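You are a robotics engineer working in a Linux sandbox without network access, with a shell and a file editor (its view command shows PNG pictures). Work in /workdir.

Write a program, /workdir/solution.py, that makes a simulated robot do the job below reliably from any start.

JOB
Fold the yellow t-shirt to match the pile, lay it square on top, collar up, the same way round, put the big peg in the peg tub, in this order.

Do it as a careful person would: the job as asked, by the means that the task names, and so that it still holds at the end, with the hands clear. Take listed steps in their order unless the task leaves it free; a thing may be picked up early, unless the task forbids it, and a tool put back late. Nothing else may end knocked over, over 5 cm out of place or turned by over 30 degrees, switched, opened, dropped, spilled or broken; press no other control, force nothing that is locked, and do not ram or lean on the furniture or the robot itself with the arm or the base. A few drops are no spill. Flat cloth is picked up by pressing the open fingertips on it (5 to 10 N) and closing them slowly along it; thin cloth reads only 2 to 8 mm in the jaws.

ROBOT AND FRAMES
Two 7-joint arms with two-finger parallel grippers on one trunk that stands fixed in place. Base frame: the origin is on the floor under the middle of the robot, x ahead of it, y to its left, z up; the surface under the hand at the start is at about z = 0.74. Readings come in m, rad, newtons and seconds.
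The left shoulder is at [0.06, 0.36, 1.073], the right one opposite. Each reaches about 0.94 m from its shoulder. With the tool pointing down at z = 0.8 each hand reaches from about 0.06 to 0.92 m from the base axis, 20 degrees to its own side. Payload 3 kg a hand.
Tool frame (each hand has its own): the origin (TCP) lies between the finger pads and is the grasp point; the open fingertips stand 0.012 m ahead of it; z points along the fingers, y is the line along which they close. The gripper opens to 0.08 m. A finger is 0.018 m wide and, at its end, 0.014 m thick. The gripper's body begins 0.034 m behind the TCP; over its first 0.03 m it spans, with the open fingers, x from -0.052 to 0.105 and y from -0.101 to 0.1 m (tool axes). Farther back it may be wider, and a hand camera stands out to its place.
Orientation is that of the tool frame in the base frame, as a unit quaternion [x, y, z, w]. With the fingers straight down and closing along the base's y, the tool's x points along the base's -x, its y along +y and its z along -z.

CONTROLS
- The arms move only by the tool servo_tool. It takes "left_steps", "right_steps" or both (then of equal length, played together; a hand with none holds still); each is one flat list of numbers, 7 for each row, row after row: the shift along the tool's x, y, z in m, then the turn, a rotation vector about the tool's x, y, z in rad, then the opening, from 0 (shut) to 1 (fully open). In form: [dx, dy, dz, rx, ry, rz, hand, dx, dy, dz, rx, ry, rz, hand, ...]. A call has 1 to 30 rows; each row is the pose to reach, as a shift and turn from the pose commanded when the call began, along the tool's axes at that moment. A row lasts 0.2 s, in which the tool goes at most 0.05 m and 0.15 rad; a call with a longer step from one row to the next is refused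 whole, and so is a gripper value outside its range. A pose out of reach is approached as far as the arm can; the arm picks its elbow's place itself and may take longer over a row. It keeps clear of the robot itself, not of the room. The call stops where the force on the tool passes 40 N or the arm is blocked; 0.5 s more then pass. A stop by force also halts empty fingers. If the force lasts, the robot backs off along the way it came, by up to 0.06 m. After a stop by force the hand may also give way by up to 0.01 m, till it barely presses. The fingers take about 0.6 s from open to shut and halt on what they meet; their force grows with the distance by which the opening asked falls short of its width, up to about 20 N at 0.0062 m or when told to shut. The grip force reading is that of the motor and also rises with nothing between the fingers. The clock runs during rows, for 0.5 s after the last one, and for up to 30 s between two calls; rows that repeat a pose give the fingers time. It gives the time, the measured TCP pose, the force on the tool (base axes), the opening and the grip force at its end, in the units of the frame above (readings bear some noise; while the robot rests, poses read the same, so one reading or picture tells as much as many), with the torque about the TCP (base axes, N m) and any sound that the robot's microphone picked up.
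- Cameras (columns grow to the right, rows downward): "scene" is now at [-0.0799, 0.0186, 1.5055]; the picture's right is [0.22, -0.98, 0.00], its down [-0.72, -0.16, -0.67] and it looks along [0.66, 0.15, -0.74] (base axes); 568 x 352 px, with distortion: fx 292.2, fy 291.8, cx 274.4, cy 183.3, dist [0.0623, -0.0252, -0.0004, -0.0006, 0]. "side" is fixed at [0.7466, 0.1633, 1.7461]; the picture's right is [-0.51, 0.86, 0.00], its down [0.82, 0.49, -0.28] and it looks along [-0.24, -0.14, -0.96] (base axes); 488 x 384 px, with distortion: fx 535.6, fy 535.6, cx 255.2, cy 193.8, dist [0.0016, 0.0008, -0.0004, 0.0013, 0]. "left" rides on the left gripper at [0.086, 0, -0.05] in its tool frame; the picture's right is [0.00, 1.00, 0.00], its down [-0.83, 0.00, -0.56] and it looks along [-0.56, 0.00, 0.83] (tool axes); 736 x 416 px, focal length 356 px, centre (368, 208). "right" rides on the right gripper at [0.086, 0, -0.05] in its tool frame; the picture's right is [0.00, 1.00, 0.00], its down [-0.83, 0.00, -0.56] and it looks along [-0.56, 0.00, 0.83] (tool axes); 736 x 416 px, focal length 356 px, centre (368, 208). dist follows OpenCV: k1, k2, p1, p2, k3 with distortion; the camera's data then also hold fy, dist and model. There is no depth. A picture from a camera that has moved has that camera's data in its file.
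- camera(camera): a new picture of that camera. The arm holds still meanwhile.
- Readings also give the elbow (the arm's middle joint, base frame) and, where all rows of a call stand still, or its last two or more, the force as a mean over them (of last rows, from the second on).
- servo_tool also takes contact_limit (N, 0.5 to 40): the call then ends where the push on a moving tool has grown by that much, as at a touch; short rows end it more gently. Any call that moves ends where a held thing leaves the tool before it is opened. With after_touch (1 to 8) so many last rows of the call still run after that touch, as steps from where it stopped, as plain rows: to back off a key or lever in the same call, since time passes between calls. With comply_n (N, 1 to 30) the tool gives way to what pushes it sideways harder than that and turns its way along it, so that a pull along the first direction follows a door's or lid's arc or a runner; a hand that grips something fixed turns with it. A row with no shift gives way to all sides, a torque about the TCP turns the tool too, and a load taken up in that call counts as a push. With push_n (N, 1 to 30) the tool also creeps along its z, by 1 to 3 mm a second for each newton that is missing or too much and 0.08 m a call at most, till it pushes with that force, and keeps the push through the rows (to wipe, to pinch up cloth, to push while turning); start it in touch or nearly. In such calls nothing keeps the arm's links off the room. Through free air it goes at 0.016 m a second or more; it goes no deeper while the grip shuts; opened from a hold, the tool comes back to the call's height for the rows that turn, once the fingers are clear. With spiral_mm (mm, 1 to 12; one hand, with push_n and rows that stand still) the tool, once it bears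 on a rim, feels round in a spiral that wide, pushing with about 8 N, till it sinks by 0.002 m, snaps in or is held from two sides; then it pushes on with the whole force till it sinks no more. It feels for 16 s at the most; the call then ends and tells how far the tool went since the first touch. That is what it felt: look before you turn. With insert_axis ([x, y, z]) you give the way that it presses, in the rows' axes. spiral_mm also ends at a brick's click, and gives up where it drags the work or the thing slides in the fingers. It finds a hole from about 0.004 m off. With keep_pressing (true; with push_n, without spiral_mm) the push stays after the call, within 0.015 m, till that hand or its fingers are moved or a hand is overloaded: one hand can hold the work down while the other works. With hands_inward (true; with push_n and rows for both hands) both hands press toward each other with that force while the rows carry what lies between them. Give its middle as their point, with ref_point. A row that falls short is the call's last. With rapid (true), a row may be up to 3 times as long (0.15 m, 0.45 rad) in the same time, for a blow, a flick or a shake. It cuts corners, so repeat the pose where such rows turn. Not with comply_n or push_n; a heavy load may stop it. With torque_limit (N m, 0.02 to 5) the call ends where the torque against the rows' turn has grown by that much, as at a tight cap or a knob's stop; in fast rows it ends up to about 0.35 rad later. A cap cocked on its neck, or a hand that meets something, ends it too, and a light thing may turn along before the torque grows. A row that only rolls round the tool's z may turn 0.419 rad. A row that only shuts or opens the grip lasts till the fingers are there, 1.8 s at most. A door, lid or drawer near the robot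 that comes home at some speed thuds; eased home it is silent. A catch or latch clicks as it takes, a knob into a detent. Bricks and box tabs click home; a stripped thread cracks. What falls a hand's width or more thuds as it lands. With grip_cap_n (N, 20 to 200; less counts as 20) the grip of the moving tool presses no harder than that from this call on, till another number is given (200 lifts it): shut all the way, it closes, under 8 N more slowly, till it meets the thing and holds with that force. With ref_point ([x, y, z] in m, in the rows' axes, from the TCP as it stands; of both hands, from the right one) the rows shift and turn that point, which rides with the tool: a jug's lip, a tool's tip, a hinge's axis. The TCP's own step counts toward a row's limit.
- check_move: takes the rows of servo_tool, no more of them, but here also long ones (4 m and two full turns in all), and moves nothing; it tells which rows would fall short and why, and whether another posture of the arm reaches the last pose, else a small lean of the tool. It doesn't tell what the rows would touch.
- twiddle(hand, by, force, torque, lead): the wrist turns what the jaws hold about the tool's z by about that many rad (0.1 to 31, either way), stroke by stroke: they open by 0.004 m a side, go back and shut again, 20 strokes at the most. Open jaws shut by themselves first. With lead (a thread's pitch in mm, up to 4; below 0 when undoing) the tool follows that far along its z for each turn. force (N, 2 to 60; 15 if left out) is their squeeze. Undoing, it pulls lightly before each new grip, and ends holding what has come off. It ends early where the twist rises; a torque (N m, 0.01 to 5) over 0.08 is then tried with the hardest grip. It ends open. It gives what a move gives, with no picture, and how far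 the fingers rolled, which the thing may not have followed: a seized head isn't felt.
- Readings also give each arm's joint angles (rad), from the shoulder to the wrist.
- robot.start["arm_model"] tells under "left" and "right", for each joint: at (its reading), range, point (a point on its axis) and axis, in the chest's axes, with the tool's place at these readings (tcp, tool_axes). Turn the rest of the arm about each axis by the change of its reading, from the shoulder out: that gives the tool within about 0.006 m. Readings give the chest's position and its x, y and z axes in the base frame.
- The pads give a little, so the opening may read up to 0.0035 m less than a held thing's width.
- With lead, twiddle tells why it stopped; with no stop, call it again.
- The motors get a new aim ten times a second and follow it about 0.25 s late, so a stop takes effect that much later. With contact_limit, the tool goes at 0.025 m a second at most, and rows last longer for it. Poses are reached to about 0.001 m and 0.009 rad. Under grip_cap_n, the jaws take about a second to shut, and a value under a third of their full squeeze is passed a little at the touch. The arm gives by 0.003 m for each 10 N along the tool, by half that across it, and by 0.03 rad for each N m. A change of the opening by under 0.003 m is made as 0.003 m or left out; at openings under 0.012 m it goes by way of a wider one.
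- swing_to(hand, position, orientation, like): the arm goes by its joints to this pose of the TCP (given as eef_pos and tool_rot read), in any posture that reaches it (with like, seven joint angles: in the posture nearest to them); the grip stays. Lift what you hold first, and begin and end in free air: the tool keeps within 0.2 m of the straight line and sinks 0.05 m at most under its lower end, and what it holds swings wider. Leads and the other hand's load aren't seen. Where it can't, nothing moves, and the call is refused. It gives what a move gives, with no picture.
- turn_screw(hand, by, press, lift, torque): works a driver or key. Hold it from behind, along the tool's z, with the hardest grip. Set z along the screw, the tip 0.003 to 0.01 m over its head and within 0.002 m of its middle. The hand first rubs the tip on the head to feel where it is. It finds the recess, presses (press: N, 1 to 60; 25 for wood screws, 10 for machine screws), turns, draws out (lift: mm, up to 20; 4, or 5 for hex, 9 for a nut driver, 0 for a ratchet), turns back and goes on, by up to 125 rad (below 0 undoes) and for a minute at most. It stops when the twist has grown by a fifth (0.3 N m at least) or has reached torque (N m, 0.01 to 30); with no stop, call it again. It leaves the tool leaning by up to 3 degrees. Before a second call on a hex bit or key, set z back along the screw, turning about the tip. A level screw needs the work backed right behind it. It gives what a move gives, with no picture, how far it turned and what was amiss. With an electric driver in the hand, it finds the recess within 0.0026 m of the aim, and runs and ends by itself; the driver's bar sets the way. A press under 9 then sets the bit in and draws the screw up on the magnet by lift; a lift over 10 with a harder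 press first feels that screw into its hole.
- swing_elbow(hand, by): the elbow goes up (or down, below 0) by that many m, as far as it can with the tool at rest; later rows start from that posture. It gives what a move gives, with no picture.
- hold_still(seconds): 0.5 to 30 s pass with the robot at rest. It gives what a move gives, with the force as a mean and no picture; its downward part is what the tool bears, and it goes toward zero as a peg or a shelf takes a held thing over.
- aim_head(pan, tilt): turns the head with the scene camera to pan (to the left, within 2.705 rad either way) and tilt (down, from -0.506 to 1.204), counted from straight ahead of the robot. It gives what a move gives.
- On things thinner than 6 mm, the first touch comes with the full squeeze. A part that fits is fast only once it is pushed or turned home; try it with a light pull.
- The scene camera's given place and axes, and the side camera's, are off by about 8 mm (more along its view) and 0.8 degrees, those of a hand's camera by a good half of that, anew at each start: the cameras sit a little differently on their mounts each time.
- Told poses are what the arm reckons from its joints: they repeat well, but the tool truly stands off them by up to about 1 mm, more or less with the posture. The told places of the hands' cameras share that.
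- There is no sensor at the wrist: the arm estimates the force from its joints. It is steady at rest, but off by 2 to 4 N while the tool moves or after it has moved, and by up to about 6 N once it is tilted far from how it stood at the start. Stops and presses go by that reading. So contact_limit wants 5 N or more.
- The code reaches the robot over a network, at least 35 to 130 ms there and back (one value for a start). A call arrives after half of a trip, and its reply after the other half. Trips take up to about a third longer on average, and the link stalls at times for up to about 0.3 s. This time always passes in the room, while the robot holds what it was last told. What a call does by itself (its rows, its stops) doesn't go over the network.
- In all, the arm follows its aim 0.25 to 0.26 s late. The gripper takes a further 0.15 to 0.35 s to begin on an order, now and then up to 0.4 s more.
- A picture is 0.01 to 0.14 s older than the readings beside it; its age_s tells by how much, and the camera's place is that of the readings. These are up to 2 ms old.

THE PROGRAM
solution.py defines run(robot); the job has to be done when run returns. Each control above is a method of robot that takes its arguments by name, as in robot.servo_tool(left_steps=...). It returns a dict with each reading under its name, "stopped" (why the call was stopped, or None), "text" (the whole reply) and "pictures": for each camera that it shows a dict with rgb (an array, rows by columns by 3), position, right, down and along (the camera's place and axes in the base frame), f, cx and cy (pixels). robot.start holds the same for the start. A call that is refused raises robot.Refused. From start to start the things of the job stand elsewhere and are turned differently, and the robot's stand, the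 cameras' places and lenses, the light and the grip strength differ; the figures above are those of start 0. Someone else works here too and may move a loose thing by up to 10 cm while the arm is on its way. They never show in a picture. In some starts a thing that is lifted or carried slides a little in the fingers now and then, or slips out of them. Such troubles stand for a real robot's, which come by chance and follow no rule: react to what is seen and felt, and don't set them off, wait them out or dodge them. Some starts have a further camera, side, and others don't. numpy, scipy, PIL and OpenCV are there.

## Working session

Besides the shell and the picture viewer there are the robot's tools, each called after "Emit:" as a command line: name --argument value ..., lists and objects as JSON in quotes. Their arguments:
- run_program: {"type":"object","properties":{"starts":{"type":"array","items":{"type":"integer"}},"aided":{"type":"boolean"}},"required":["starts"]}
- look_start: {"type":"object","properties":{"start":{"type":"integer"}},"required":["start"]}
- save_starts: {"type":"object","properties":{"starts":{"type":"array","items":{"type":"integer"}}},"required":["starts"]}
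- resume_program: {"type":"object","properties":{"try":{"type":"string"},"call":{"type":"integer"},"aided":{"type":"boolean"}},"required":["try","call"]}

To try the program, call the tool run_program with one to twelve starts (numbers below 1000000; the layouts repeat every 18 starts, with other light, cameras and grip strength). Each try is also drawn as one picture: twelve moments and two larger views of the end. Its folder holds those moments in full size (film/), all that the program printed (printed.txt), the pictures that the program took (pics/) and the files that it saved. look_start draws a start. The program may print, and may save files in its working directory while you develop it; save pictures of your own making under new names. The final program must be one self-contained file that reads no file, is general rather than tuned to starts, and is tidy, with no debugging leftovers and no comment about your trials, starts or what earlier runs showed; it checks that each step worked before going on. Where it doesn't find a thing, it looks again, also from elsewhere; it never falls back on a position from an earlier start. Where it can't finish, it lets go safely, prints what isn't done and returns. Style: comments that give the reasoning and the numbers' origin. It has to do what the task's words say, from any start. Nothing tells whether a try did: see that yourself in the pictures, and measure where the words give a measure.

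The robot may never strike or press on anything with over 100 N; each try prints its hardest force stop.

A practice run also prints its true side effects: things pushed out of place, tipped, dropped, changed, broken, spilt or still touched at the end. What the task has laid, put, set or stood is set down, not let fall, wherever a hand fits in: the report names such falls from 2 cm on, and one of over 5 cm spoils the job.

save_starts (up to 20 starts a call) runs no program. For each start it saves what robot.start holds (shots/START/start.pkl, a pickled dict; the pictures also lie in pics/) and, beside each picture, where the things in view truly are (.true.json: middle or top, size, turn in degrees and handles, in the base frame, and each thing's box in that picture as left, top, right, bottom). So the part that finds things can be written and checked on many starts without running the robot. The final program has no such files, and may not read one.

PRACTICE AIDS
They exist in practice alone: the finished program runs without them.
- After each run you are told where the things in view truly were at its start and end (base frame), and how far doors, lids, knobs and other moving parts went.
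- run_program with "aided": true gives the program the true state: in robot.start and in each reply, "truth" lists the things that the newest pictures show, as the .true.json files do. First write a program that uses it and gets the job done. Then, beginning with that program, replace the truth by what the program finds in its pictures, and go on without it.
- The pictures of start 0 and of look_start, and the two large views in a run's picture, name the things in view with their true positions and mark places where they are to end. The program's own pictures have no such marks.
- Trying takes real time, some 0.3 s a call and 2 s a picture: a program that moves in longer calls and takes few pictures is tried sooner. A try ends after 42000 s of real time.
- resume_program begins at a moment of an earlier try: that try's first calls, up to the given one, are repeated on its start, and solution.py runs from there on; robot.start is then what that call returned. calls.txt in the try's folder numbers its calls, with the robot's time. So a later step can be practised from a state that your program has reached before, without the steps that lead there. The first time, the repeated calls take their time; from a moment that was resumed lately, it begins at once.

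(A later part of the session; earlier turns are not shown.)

View /workdir/pics/a.jpg

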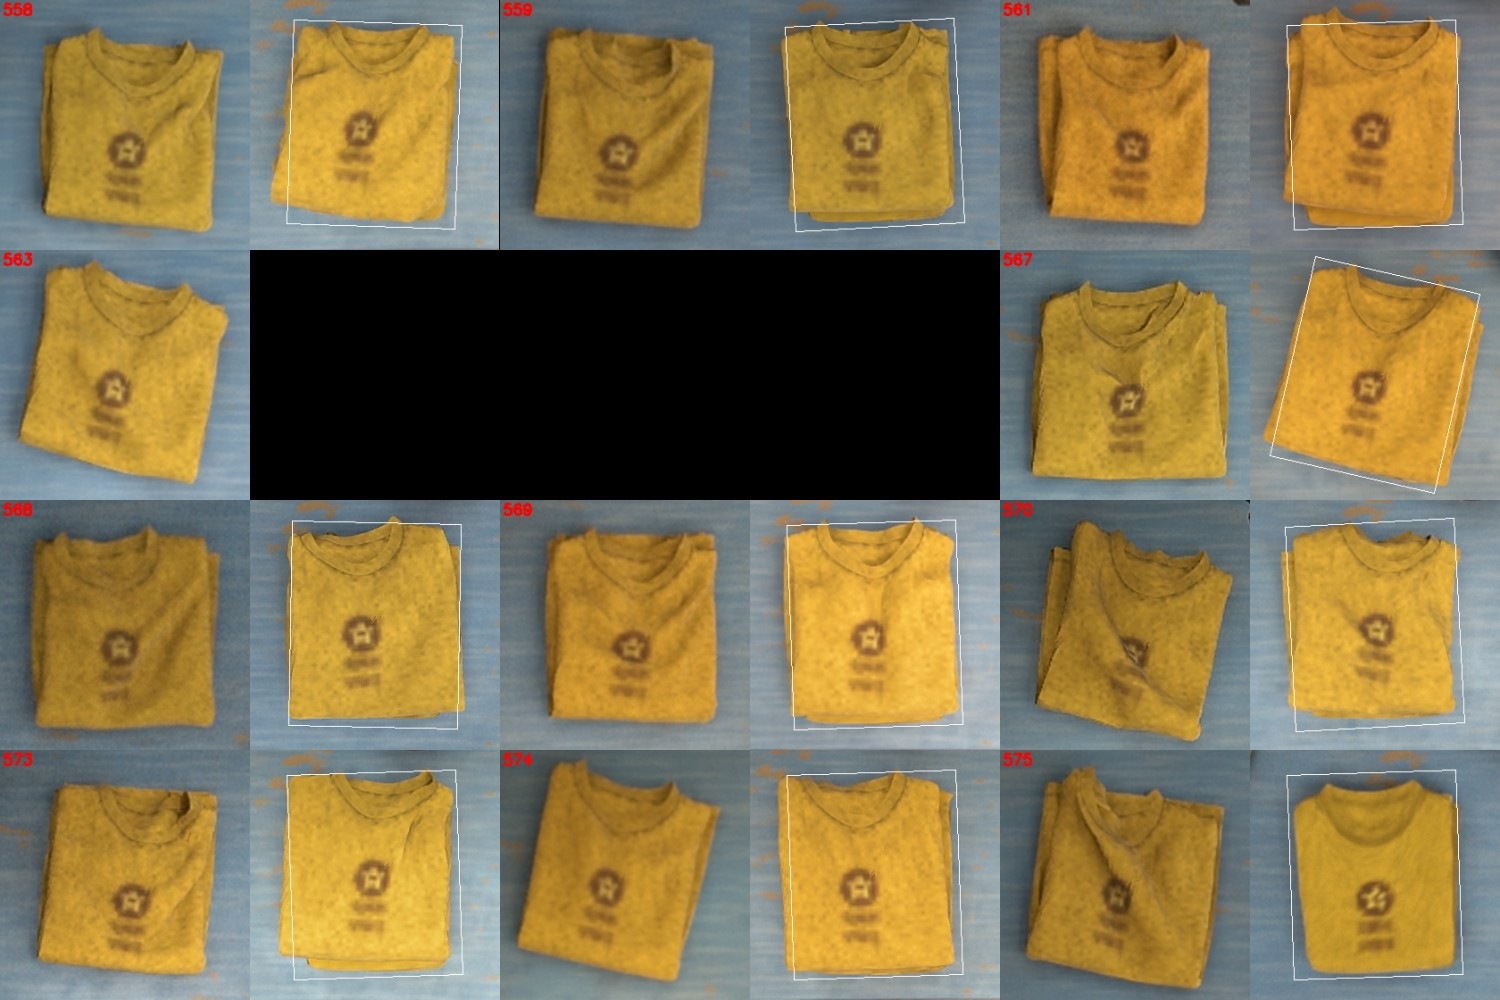

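```bash
cd /workdir; cat build.sh; wc -l src/*.py; cat src/p1.py
```

```text
#!/bin/bash
# build.sh dev [extra.py] | final
cd /workdir/src
if [ "$1" = final ]; then cat p1.py p2.py p3.py | grep -v '#DEV' > ../solution.py
else cat p1.py p2.py p3.py dbg.py $2 > ../solution.py; fi
python3 -m py_compile ../solution.py && wc -l ../solution.py
   33 src/dbg.py
  342 src/p1.py
  202 src/p2.py
  627 src/p3.py
   15 src/x_first.py
    7 src/x_fold.py
   57 src/x_pack.py
   13 src/x_peg.py
   32 src/x_reach.py
   33 src/x_reach2.py
   26 src/x_reach3.py
   11 src/x_stack.py
 1398 total
"""Fold the yellow t-shirt, lay it on the pile, then put the big peg in the tub.

The shirt is spread by its sleeves and then by its hem, till it lies face down with the
collar toward the robot. Both sides are folded in. Lifted by the shoulders, it is laid on
the pile in an S, hem first, which makes the last fold and brings the chest to the top.
Every step is planned on a fresh picture from above and checked on the next one.
Lengths are in m and angles in rad, in the base frame.
"""
import re

import cv2
import numpy as np
from scipy.optimize import least_squares
from scipy.spatial.transform import Rotation

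HANDS = ("left", "right")
SIDE = {"left": 1, "right": -1}
SHOULDER = {"left": np.array([0.06, 0.36]), "right": np.array([0.06, -0.36])}
AHEAD, LEFT = np.array([1.0, 0.0]), np.array([0.0, 1.0])
TABLE_Z = 0.74
FINGERTIP = 0.012       # the fingertips stand this far ahead of the TCP
WIDE = 0.08             # the gripper's full opening

# Sizes of the things, as measured in pictures from above.
BODY_WIDTH = 0.32       # the flat shirt, from side seam to side seam
SHIRT_LENGTH = 0.435    # from the hem to the tips of the collar
SLEEVE_SPAN = 0.45      # between pinches at the sleeves' ends: spread, but not stretched
TUB_RADIUS, TUB_RIM, TUB_FLOOR = 0.06, TABLE_Z + 0.05, TABLE_Z + 0.004
PEG_LENGTH, PEG_HEIGHT = 0.072, 0.016
SHIRT_THICKNESS = 0.055     # freshly folded, before it settles


class Setback(Exception):
    """A step did not work. The caller lets go, looks again and tries anew."""


def unit(v):
    return np.asarray(v, float) / np.linalg.norm(v)


def heading(angle):
    return np.array([np.cos(angle), np.sin(angle)])


def bearing(v):
    return float(np.arctan2(v[1], v[0]))


def across(v):
    """The direction a quarter turn to the left of v."""
    return np.array([-v[1], v[0]])


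def at(xy, z):
    return np.array([xy[0], xy[1], z], float)


# ---------------------------------------------------------------- pictures as maps

# Pictures are redrawn as maps of a level plane, 2 mm a cell, with x up and y to the left.
MAP_CORNER, CELL, MAP_SHAPE = np.array([1.15, 0.95]), 0.002, (500, 850)


def cell_to_xy(column_row):
    return MAP_CORNER - np.asarray(column_row, float)[..., ::-1] * CELL


GRID = cell_to_xy(np.dstack(np.meshgrid(np.arange(MAP_SHAPE[1]), np.arange(MAP_SHAPE[0]))))


def to_pixel(camera, xy, z):
    d = np.concatenate([xy, np.full(xy.shape[:-1] + (1,), z)], -1) - camera["position"]
    depth = np.maximum(d @ camera["along"], 1e-3)
    return np.stack([camera["cx"] + camera["f"] * (d @ camera["right"]) / depth,
                     camera["cy"] + camera["f"] * (d @ camera["down"]) / depth], -1)


def to_plane(camera, pixel, z):
    ray = ((pixel[..., :1] - camera["cx"]) / camera["f"] * camera["right"]
           + (pixel[..., 1:] - camera["cy"]) / camera["f"] * camera["down"] + camera["along"])
    return (camera["position"] + ray * (z - camera["position"][2]) / ray[..., 2:])[..., :2]


def as_map(camera, z):
    """The picture as a map, true for what lies at height z. Unseen cells read 1."""
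    pixel = to_pixel(camera, GRID, z).astype(np.float32)
    return cv2.remap(camera["rgb"].astype(np.float32), pixel[..., 0], pixel[..., 1], cv2.INTER_LINEAR) + 1


def channels(image, blur=0.8):
    return cv2.split(cv2.GaussianBlur(image, (0, 0), blur))


# Colours are told by the ratios of their channels, which neither shade nor exposure changes.
def is_yellow(image):
    r, g, b = channels(image)       # blue/green is 0.3 on the shirts and 1.2 on the table
    return (b < 0.58 * g) & (g > 0.56 * r) & (g < 0.97 * r) & (r > 35)


def is_green(image):
    r, g, b = channels(image, 0.6)
    return (g > 1.3 * r) & (g > 1.1 * b) & (g > 30)


def is_red(image):
    r, g, b = channels(image)
    return (g < 0.55 * r) & (b < 0.6 * r) & (b > 0.55 * g) & (r > 35)


def is_table(image):
    r, g, b = channels(image, 2)
    return (b > 0.88 * r) & (r + g + b > 100)


def disc(radius):
    n = 2 * int(round(radius / CELL)) + 1
    return cv2.getStructuringElement(cv2.MORPH_ELLIPSE, (n, n))


def morph(mask, how, radius):
    return cv2.morphologyEx(mask.astype(np.uint8), how, disc(radius)) > 0


def area(mask):
    return np.count_nonzero(mask) * CELL ** 2


def patches(mask, least):
    """The connected parts of a mask with their holes filled, the largest first."""
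    contours = cv2.findContours(mask.astype(np.uint8), cv2.RETR_EXTERNAL, cv2.CHAIN_APPROX_NONE)[0]
    large = [c for c in contours if cv2.contourArea(c) * CELL ** 2 > least]
    return [cv2.drawContours(np.zeros(MAP_SHAPE, np.uint8), [c], 0, 1, -1) > 0
            for c in sorted(large, key=cv2.contourArea, reverse=True)]


def outline(mask):
    contours = cv2.findContours(mask.astype(np.uint8), cv2.RETR_EXTERNAL, cv2.CHAIN_APPROX_NONE)[0]
    return cell_to_xy(max(contours, key=len)[:, 0])


# ---------------------------------------------------------------- the hand cameras' mounts

def remounted(camera, error):
    """The camera, shifted by error[:3] and turned by error[3:] in its own axes."""
    axes = np.array([camera["right"], camera["down"], camera["along"]], float)
    right, down, along = Rotation.from_rotvec(error[3:]).as_matrix().T @ axes
    return dict(camera, position=np.asarray(camera["position"]) + error[:3] @ axes,
                right=right, down=down, along=along)


def table_grain(camera):
    """The fine pattern of the bare table, and where the table is bare."""
    image = as_map(camera, TABLE_Z)
    light = np.log(image[..., 0] + 0.5 * image[..., 1] + 4)
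    grain = cv2.GaussianBlur(light, (0, 0), 0.9) - cv2.GaussianBlur(light, (0, 0), 4)
    bare = morph(is_table(image), cv2.MORPH_CLOSE, 0.012) & (np.abs(grain) < 0.28)
    bare = morph(bare, cv2.MORPH_ERODE, 0.012)
    return grain * bare, bare


def match_grain(first, second, half=20, search=14):
    """Rows of: a place in the first map, the same in the second, how sharply x and y are fixed."""
    found, reach = [], half + search
    for row in range(reach, MAP_SHAPE[0] - reach, half):
        for column in range(reach, MAP_SHAPE[1] - reach, half):
            tile = np.s_[row - half:row + half + 1, column - half:column + half + 1]
            if min(first[1][tile].mean(), second[1][tile].mean()) < 0.9:
                continue
            around = second[0][row - reach:row + reach + 1, column - reach:column + reach + 1]
            fit = cv2.matchTemplate(around, first[0][tile], cv2.TM_CCOEFF_NORMED)
            i, j = np.unravel_index(fit.argmax(), fit.shape)
            if fit[i, j] < 0.6 or min(i, j) < 1 or max(i, j) >= 2 * search:
                continue
            before, after = np.array([fit[i, j - 1], fit[i - 1, j]]), np.array([fit[i, j + 1], fit[i + 1, j]])
            sharp = 2 * fit[i, j] - before - after + 1e-6
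            shift = (after - before) / (2 * sharp) + [j - search, i - search]
            found.append(np.r_[cell_to_xy([column, row]), cell_to_xy(shift + [column, row]), np.sqrt(sharp[::-1])])
    return np.array(found).reshape(-1, 6)


def mount_error(cameras):
    """How a hand's camera sits on its mount: the error that makes its views of the table agree.

    Left alone it misplaces things by up to 1 cm, too much for pinching a cloth's edge.
    """
    grains, pairs = [table_grain(c) for c in cameras], []
    for i in range(len(cameras)):
        for j in range(i):
            m = match_grain(grains[i], grains[j])
            pairs.append((i, j, to_pixel(cameras[i], m[:, :2], TABLE_Z),
                          to_pixel(cameras[j], m[:, 2:4], TABLE_Z), m[:, 4:]))

    def misfit(error):
        seen = [remounted(c, error) for c in cameras]
        gaps = [((to_plane(seen[i], a, TABLE_Z) - to_plane(seen[j], b, TABLE_Z)) * weight / 0.0004).ravel()
                for i, j, a, b, weight in pairs]
        # The stated errors of the mount (5 mm, 0.008 rad) hold the answer where matches are few.
        return np.concatenate(gaps + [error[:3] / 0.005, error[3:] / 0.008])

    return least_squares(misfit, np.zeros(6), loss="soft_l1", x_scale=0.005).x


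# ---------------------------------------------------------------- shapes

class Frame:
    """Axes on the table: u along a thing, v to the left of that."""

    def __init__(self, origin, along):
        self.origin, self.along = np.asarray(origin, float), unit(along)
        self.left = across(self.along)

    def local(self, xy):
        return (xy - self.origin) @ self.along, (xy - self.origin) @ self.left

    def place(self, u, v):
        return self.origin + u * self.along + v * self.left


def fit_box(mask):
    """The tightest rectangle round a mask: its frame (along its longer side, pointing ahead), length, width."""
    centre, size, degrees = cv2.minAreaRect(outline(mask).astype(np.float32))
    along = heading(np.radians(degrees) + (0 if size[0] >= size[1] else np.pi / 2))
    return Frame(centre, along if along[0] >= 0 else -along), max(size), min(size)


def fit_square(mask, along):
    """The same for a shape that is nearly square: its frame points roughly `along`."""
    frame, length, width = fit_box(mask)
    if abs(frame.along @ along) < 0.7:
        frame, length, width = Frame(frame.origin, frame.left), width, length
    return Frame(frame.origin, frame.along * np.sign(frame.along @ along)), length, width


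def find_print(image, cloth):
    """The chest print within a cloth: darker than the cloth round it and, unlike shade, less yellow."""
    r, g, b = channels(image)
    inside = morph(cloth, cv2.MORPH_ERODE, 0.012)
    if not inside.any():
        return inside
    around = cv2.morphologyEx(g, cv2.MORPH_CLOSE, disc(0.016))
    dark = inside & (g < 0.72 * around) & (b / g > 1.2 * np.median((b / g)[inside]) + 0.03)
    return morph(dark, cv2.MORPH_OPEN, 0.002)


def find_hem(mask):
    """The hem, if the cloth ends somewhere in a square U as wide as the body.

    Gives a frame in the middle of the hem that points away from the collar, and the width.
    """
    edge, best = outline(mask), (0.0045, None)      # a hem's outline keeps within 3 mm of the U
    for angle in np.radians(np.arange(360)):
        u, v = edge @ heading(angle), edge @ across(heading(angle))
        end = np.percentile(u, 96)
        lower = u > end - 0.18
        flanks = v[lower & (u < end - 0.03)]
        if len(flanks) < 40:
            continue
        right, left = np.percentile(flanks, [25, 75])
        miss = np.minimum(np.abs(u - end), np.minimum(np.abs(v - right), np.abs(v - left)))
        score = np.minimum(miss[lower], 0.03).mean()
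        if 0.85 < (left - right) / BODY_WIDTH < 1.1 and score < best[0]:
            middle = end * heading(angle) + (left + right) / 2 * across(heading(angle))
            best = (score, (Frame(middle, heading(angle)), left - right))
    note("hem score %.4f" % best[0]) #DEV
    return best[1]


def side_edge(mask, frame, u, side):
    """The v of the cloth's left (side 1) or right (side -1) edge at u; 0 where there is no cloth."""
    us, vs = frame.local(GRID[mask])
    near = np.abs(us - u) < 0.006
    return side * (side * vs[near]).max() if near.any() else 0.0


def folded_edge(mask, frame, side):
    """A frame along one side of the shirt with its origin level with the hem, if that side is straight."""
    us = np.linspace(-0.03, -0.38, 15)
    vs = np.array([side_edge(mask, frame, u, side) for u in us])
    slope, offset = np.polyfit(us, vs, 1)
    if np.abs(vs - slope * us - offset).max() > 0.015:
        return None
    edge = Frame(frame.place(0, offset), frame.along + slope * frame.left)
    return Frame(edge.place(np.percentile(edge.local(outline(mask))[0], 95), 0), edge.along)


def collar_edge(mask, frame, v):
    """The u of the cloth's edge at the collar end, at v."""
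    us, vs = frame.local(GRID[mask])
    near = np.abs(vs - v) < 0.002
    return us[near].min() if near.any() else np.nan


def find_collar(mask, frame):
    """The u of the collar's tips, the v of its middle, and how far its outline is from a flat one's."""
    vs = np.arange(-0.13, 0.13, 0.003)
    seen = np.array([collar_edge(mask, frame, v) for v in vs])
    fits = []
    for middle in np.arange(-0.045, 0.045, 0.002):
        d = np.abs(vs - middle)
        # Tips 0.055 m from the middle, the nape 0.018 m deep, the shoulders sloping by 1 in 2.
        shape = np.where(d < 0.055, 0.018 * (1 - (d / 0.055) ** 2), 0.5 * (d - 0.055))
        gap = (seen - shape)[(d < 0.075) & np.isfinite(seen)]
        if len(gap) > 35:
            fits.append((np.abs(gap - np.median(gap)).mean(), np.median(gap), middle))
    misfit, tips, middle = min(fits, default=(np.inf, 0.0, 0.0))
    return tips, middle, misfit


def farthest_corner(mask, toward=np.zeros(2), outward=1.0):
    """The corner that scores most by its distance from the middle and along `toward`; and the way in from it."""
    edge, cloth = outline(mask), GRID[mask]
    off = edge - cloth.mean(0)
    tip = edge[np.argmax(outward * np.linalg.norm(off, axis=1) + off @ toward)]
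    return tip, unit(cloth[np.linalg.norm(cloth - tip, axis=1) < 0.06].mean(0) - tip)


def spot_within(mask, wish, depth):
    """The place nearest to `wish` that is at least `depth` inside the cloth."""
    inner = GRID[morph(mask, cv2.MORPH_ERODE, depth)]
    return inner[np.argmin(np.linalg.norm(inner - wish, axis=1))]


def find_peg(camera, within):
    """The frame of the largest green bar in that part of the map, or None."""
    green = is_green(as_map(camera, TABLE_Z + 0.7 * PEG_HEIGHT)) & within
    for patch in patches(morph(green, cv2.MORPH_CLOSE, 0.006), 0.0003):
        frame, length, width = fit_box(patch)
        if 0.7 < length / PEG_LENGTH < 1.35 and width < 0.6 * length:
            return frame
    return None


def find_tub(camera, within):
    """The middle of the red tub's rim, or None."""
    red = is_red(as_map(camera, TUB_RIM)) & within
    for patch in patches(morph(red, cv2.MORPH_CLOSE, 0.006), 0.004):
        edge, start = outline(patch), GRID[patch].mean(0)
        # On the camera's side the outline is the tub's foot; a robust fit keeps to the rim.
        fit = least_squares(lambda c: np.linalg.norm(edge - c, axis=1) - TUB_RADIUS, start, loss="cauchy", f_scale=0.002)
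        if np.mean(np.abs(fit.fun) < 0.004) > 0.4:
            return fit.x
    return None
```

```bash
cd /workdir; cat src/p2.py; cat src/dbg.py
```

```text
# ---------------------------------------------------------------- the arms

def tool(yaw, lean=(0.0, 0.0)):
    """Fingers down and the camera looking along yaw; lean swings the fingers that way, by its length."""
    return (Rotation.from_rotvec([lean[1], -lean[0], 0.0]) * Rotation.from_euler("z", yaw)
            * Rotation.from_quat([0, 1, 0, 0]))


def tool_at(hand, place, yaw, level=False, lean=(0.0, 0.0)):
    """The tool at a place (xy on the table, or xyz), with that lean and as little more as its reach asks for.

    Upright, a hand reaches 0.79 m from its shoulder's axis at z = 0.86 and less above and below
    (0.72 m of arm swing round the shoulder); low down it needs 0.32 m at least. A lean of 1 rad
    adds 0.17 m to either. With `level` it leans only round the line on which the fingers close.
    """
    out, z = np.asarray(place[:2]) - SHOULDER[hand], place[2] if len(place) > 2 else TABLE_Z
    way, lean = unit(out), np.asarray(lean, float)
    radius, reach = np.linalg.norm(out) - 0.17 * lean @ way, 0.072 + np.sqrt(0.72 ** 2 - (z - 0.86) ** 2)
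    more = (max(radius - reach, 0) + (min(radius - 0.32, 0) if z < 1.0 else 0)) / 0.17
    if level and abs(way @ heading(yaw)) > 0.3:
        more, way = more / (way @ heading(yaw)), heading(yaw)
    lean = lean + more * way
    # Past 0.3 rad the gripper's body would come down on the table, past 0.25 rad its camera.
    limit = min((0.25 if lean @ heading(yaw) > 0.2 else 0.33) + 3 * max(z - 0.76, 0), 0.9)
    return tool(yaw, lean * min(1, limit / (np.linalg.norm(lean) + 1e-9)))


def easy_yaw(hand, xy, yaw):
    """This yaw or its opposite, whichever leaves the wrist clear of its limits."""
    middle = bearing(xy - SHOULDER[hand]) - SIDE[hand] * np.pi / 4
    off = (yaw - middle + np.pi) % (2 * np.pi) - np.pi
    return middle + (off if abs(off) < 2.2 else off - np.sign(off) * np.pi)


def hand_hull(opening):
    """Points on the underside of the gripper's body and on its fingers, in the tool's axes."""
    body = [(x, y, -0.034) for x in np.linspace(-0.052, 0.105, 9) for y in np.linspace(-0.101, 0.101, 11)]
    fingers = [(x, side * (opening / 2 + thick), z) for x in (-0.009, 0.009) for side in (-1, 1)
               for thick, z in ((0, FINGERTIP), (0.014, FINGERTIP), (0.022, -0.012), (0.03, -0.03))]
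    return np.array(body), np.array(fingers)


class Arms:
    """Moves in the base frame. A way is a list of (position, rotation, opening); None keeps the last."""

    def __init__(self, robot):
        self.robot, self.now = robot, robot.start
        self.model = robot.start["arm_model"]
        self.opening = {h: min(robot.start[h + "_opening"], WIDE) for h in HANDS}
        self.mount = {h: np.zeros(6) for h in HANDS}
        self.pressing = {}      # rows count from the pose asked, which a pressing hand stands short of

    def pose(self, hand):
        return np.array(self.now[hand + "_eef_pos"]), Rotation.from_quat(self.now[hand + "_tool_rot"])

    def gap(self, hand):
        return self.now[hand + "_opening"]

    def holds(self, hand):
        """Shut jaws read 0 when empty and 2 mm or more on cloth."""
        return self.opening[hand] == 0 and self.gap(hand) > 0.0008

    def picture(self, hand):
        reply = self.robot.camera(camera=hand)
        tell_truth(reply) #DEV
        return remounted(reply["pictures"][hand], self.mount[hand])

    def posture(self, hand, position, rotation):
        """Joint angles that reach a pose with the elbow straight up, and by how much they miss it."""
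        model = self.model[hand]
        chest, limits, axes = np.array(self.now["chest position"]), np.array(model["range"]), np.array(model["axis"])

        def misfit(angles):
            turn, shift = np.eye(3), chest.copy()
            steps = Rotation.from_rotvec(axes * (angles - model["at"])[:, None]).as_matrix()
            for point, step in zip(np.array(model["point"]), steps):
                shift, turn = shift + turn @ (point - step @ point), turn @ step
            twist = Rotation.from_matrix(model["tool_axes"] @ turn.T @ rotation.as_matrix()).as_rotvec()
            return np.r_[turn @ model["tcp"] + shift - position, 0.3 * twist, 0.003 * angles[2]]

        low, high = limits[:, 0] + 0.05, limits[:, 1] - 0.05
        base = bearing(position[:2] - SHOULDER[hand]) * axes[0][2]
        fits = [least_squares(misfit, np.clip([base, 0.3, 0, 2, 0, 0.8, wrist], low + 0.01, high - 0.01),
                              bounds=(low, high), max_nfev=60) for wrist in (-2.3, 0.7)]
        best = min(fits, key=lambda fit: fit.cost)
        return best.x, np.linalg.norm(best.fun[:6])

    def rows(self, ways, step):
        """Cuts ways of equal length into rows that the hands play together."""
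        last = {h: (*self.pose(h), self.opening[h]) for h in ways}
        rows = {h: [] for h in ways}
        for goals in zip(*ways.values()):
            legs, count = {}, 1
            for hand, goal in zip(ways, goals):
                goal = [old if new is None else new for old, new in zip(last[hand], (*goal, None, None))]
                goal[0] = np.asarray(goal[0], float)
                shift, turn = goal[0] - last[hand][0], (last[hand][1].inv() * goal[1]).as_rotvec()
                count = max(count, int(np.ceil(max(np.linalg.norm(shift) / step, np.linalg.norm(turn) / 0.13))))
                legs[hand], last[hand] = (last[hand], shift, turn, goal[2]), goal
            for hand, ((position, rotation, _), shift, turn, opening) in legs.items():
                rows[hand] += [(position + t * shift, rotation * Rotation.from_rotvec(t * turn), opening)
                               for t in np.arange(1, count + 1) / count]
        return rows

    def encode(self, rows):
        steps = {}
        for hand, poses in rows.items():
            origin, rotation = self.pressing.get(hand) or self.pose(hand)
            back = rotation.inv()
            steps[hand + "_steps"] = [float(x) for p, r, opening in poses
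                                      for x in (*back.apply(p - origin), *(back * r).as_rotvec(), opening / WIDE)]
        return steps

    def can_move(self, ways):
        """Whether the robot finds these ways in reach and its arms clear of each other."""
        return "short" not in self.robot.check_move(**self.encode(self.rows(ways, 0.1)))["text"]

    def move(self, ways, step=0.045, press=False, **options):
        """Plays the ways; a row lasts 0.2 s. With contact_limit, tells whether a touch ended them."""
        rows = self.rows(ways, step)
        done, count = 0, len(next(iter(rows.values())))
        while done < count:
            part = {h: r[done:done + 30] for h, r in rows.items()}
            try:
                self.now = self.robot.servo_tool(**self.encode(part), **options)
            except self.robot.Refused as why:
                raise Setback(f"a move was refused: {why}")
            tell_state(self) #DEV
            # A row that falls short ends the call. If it is by little, the rest is still played.
            short = re.search(r"as far as the arm can: row (\d+)", self.now["text"])
            played = int(short.group(1)) if short else min(30, count - done)
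            done += played
            last = {h: poses[played - 1] for h, poses in part.items()}
            for hand, (position, rotation, opening) in last.items():
                self.opening[hand] = opening
                self.pressing[hand] = (position, rotation) if press and not (short or self.now["stopped"]) else None
            if self.now["stopped"]:
                if "contact_limit" in options and "left the tool" not in self.now["stopped"]:
                    return True
                raise Setback(f"a move was stopped: {self.now['stopped']}")
            for hand, (position, rotation, _) in last.items():
                if (np.linalg.norm(self.pose(hand)[0] - position) > 0.03
                        or (self.pose(hand)[1].inv() * rotation).magnitude() > 0.25):
                    raise Setback(f"the {hand} hand fell short of its goal")
            if short:       # lead back to the rows in steps that are allowed
                return done < count and self.move({h: r[done:] for h, r in rows.items()}, step + 1e-4, press, **options)
        return False

    def carry(self, ways, step=0.045):
        """A move with something in each of these hands, which must still be there after it."""
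        self.move(ways, step)
        if not all(self.holds(hand) for hand in ways):
            raise Setback("it slipped out of the fingers")

    def work_jaws(self, openings, count=4, heights=None, **options):
        """Opens or shuts the jaws on the spot, the hands pressing down to `heights` if those are given.

        A row that only works the jaws lasts till they arrive, and on cloth they never do;
        a roll to and fro of under a degree keeps the rows at their 0.2 s.
        """
        ways = {}
        for hand, opening in openings.items():
            position, rotation = self.pressing.get(hand) or self.pose(hand)
            position = at(position, heights[hand]) if heights else position
            ways[hand] = [(position, rotation * Rotation.from_rotvec([0, 0, 0.012 * (i % 2)]),
                           None if heights and i == 0 else opening) for i in range(count + 1)]
        self.move(ways, press=True, **options)

    def swing(self, hand, position, rotation):
        """Takes an empty hand through free air, ending elbow up: left to itself the elbow drifts inward."""
        position = np.asarray(position, float)
        like = self.posture(hand, position, rotation)[0]
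        try:
            self.now = self.robot.swing_to(hand=hand, position=position.tolist(), like=like.tolist(),
                                           orientation=rotation.as_quat().tolist())
            self.pressing[hand] = None
            tell_state(self, "swing") #DEV
        except self.robot.Refused:
            note("swing refused") #DEV
            pass        # the straight move below takes its place
        else:
            if self.now["stopped"]:
                raise Setback(f"a swing was stopped: {self.now['stopped']}")
        if np.linalg.norm(self.pose(hand)[0] - position) > 0.01:
            self.move({hand: [(position, rotation)]})

    def rise(self, height=0.90, opening=None):
        """Lifts every hand that is lower straight up: a swing may sag 0.05 m, and the pile reaches 0.83 m."""
        left, right = self.pose("left")[0], self.pose("right")[0]
        if right[1] > left[1] - 0.08 and right[0] < left[0] - 0.15 and right[2] < 0.86:
            # The right hand is under the left forearm: that goes up first, and the right leaves sideways.
            self.move({"left": [(at(left, max(left[2], 0.95)),), (None,)],
                       "right": [(at(right, max(right[2], 0.80)),), ((0.42, -0.06, 0.88), tool(0))]})
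        ways = {}
        for hand in HANDS:
            position, rotation = self.pose(hand)
            if position[2] < height - 0.005:
                ways[hand] = [(at(position, height), None, opening)]
        if ways:
            self.move(ways)


import os, time, pickle
T0=time.time(); LOG=open('log.txt','a'); START=int(os.getcwd().split('start')[-1].split('_')[0])
def _f(a):
    if isinstance(a,(float,np.floating)): return '%.4f'%a
    if isinstance(a,(tuple,list,np.ndarray)): return '['+' '.join(_f(x) for x in a)+']'
    return str(a)
def note(*a): print('[%4.0f]'%(time.time()-T0),*[_f(x) for x in a],file=LOG,flush=True)
def tell_state(arms,tag='move'):
    L=arms.now
    note(' ',tag,'t=%.1f'%L['time_s'],*['%s %s F%s o%.1f g%.0f q%s|'%(h[0],np.round(L[h+'_eef_pos'],3),np.round(L[h+'_force']).astype(int),1000*L[h+'_opening'],L[h+'_gripper_force'],np.round(L[h+'_joint angles'],1)[[0,1,2,4]]) for h in HANDS],(L.get('stopped') or '')[:90],*[l[:150] for l in L['text'].split('\n') if 'short' in l or 'sound' in l or 'thud' in l])
def tell_truth(o):
    for t in o.get('truth') or []:
        if t['name']=='yellow t-shirt': note('TRUTH',str([t['own_corners'],t['neck'],t['lies_open'],t.get('top_z'),'C',t['corners']]).replace(', ',' ').replace('0.','.'))
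        if t['name'] in ('big peg','peg tub') and 'centre' in t and PEGT: note('   T',t['name'],t['centre'],t['yaw'],t['tilt'])
PEGT=False
def peek(job,cam='scene'): tell_truth(job.arms.robot.camera(camera=cam))
def checkpoint(job,tag):
    note('CHECKPOINT',tag,'t=%.1f'%job.arms.now['time_s'])
    d={k:v for k,v in job.__dict__.items() if k!='arms'}; d={k:((v.origin,v.along) if isinstance(v,Frame) else v) for k,v in d.items()}
    pickle.dump((d,job.arms.mount,job.arms.model),open('state.pkl','wb'))
def restore(robot,run):
    d,mount,model=pickle.load(open(f'/workdir/runs/{run}/state.pkl','rb')); robot.start['arm_model']=model
    job=Job(robot); job.__dict__.update(d); job.__dict__.update({k:Frame(*v) for k,v in d.items() if isinstance(v,tuple)}); job.arms.mount=mount
    for h in HANDS:
        if robot.start[h+'_gripper_force']>4: job.arms.opening[h]=0
    return job
_run=run
def run(robot):
    import traceback
    try: _run(robot)
    except Exception: note('SETBACK CRASH',traceback.format_exc()[-600:])
```

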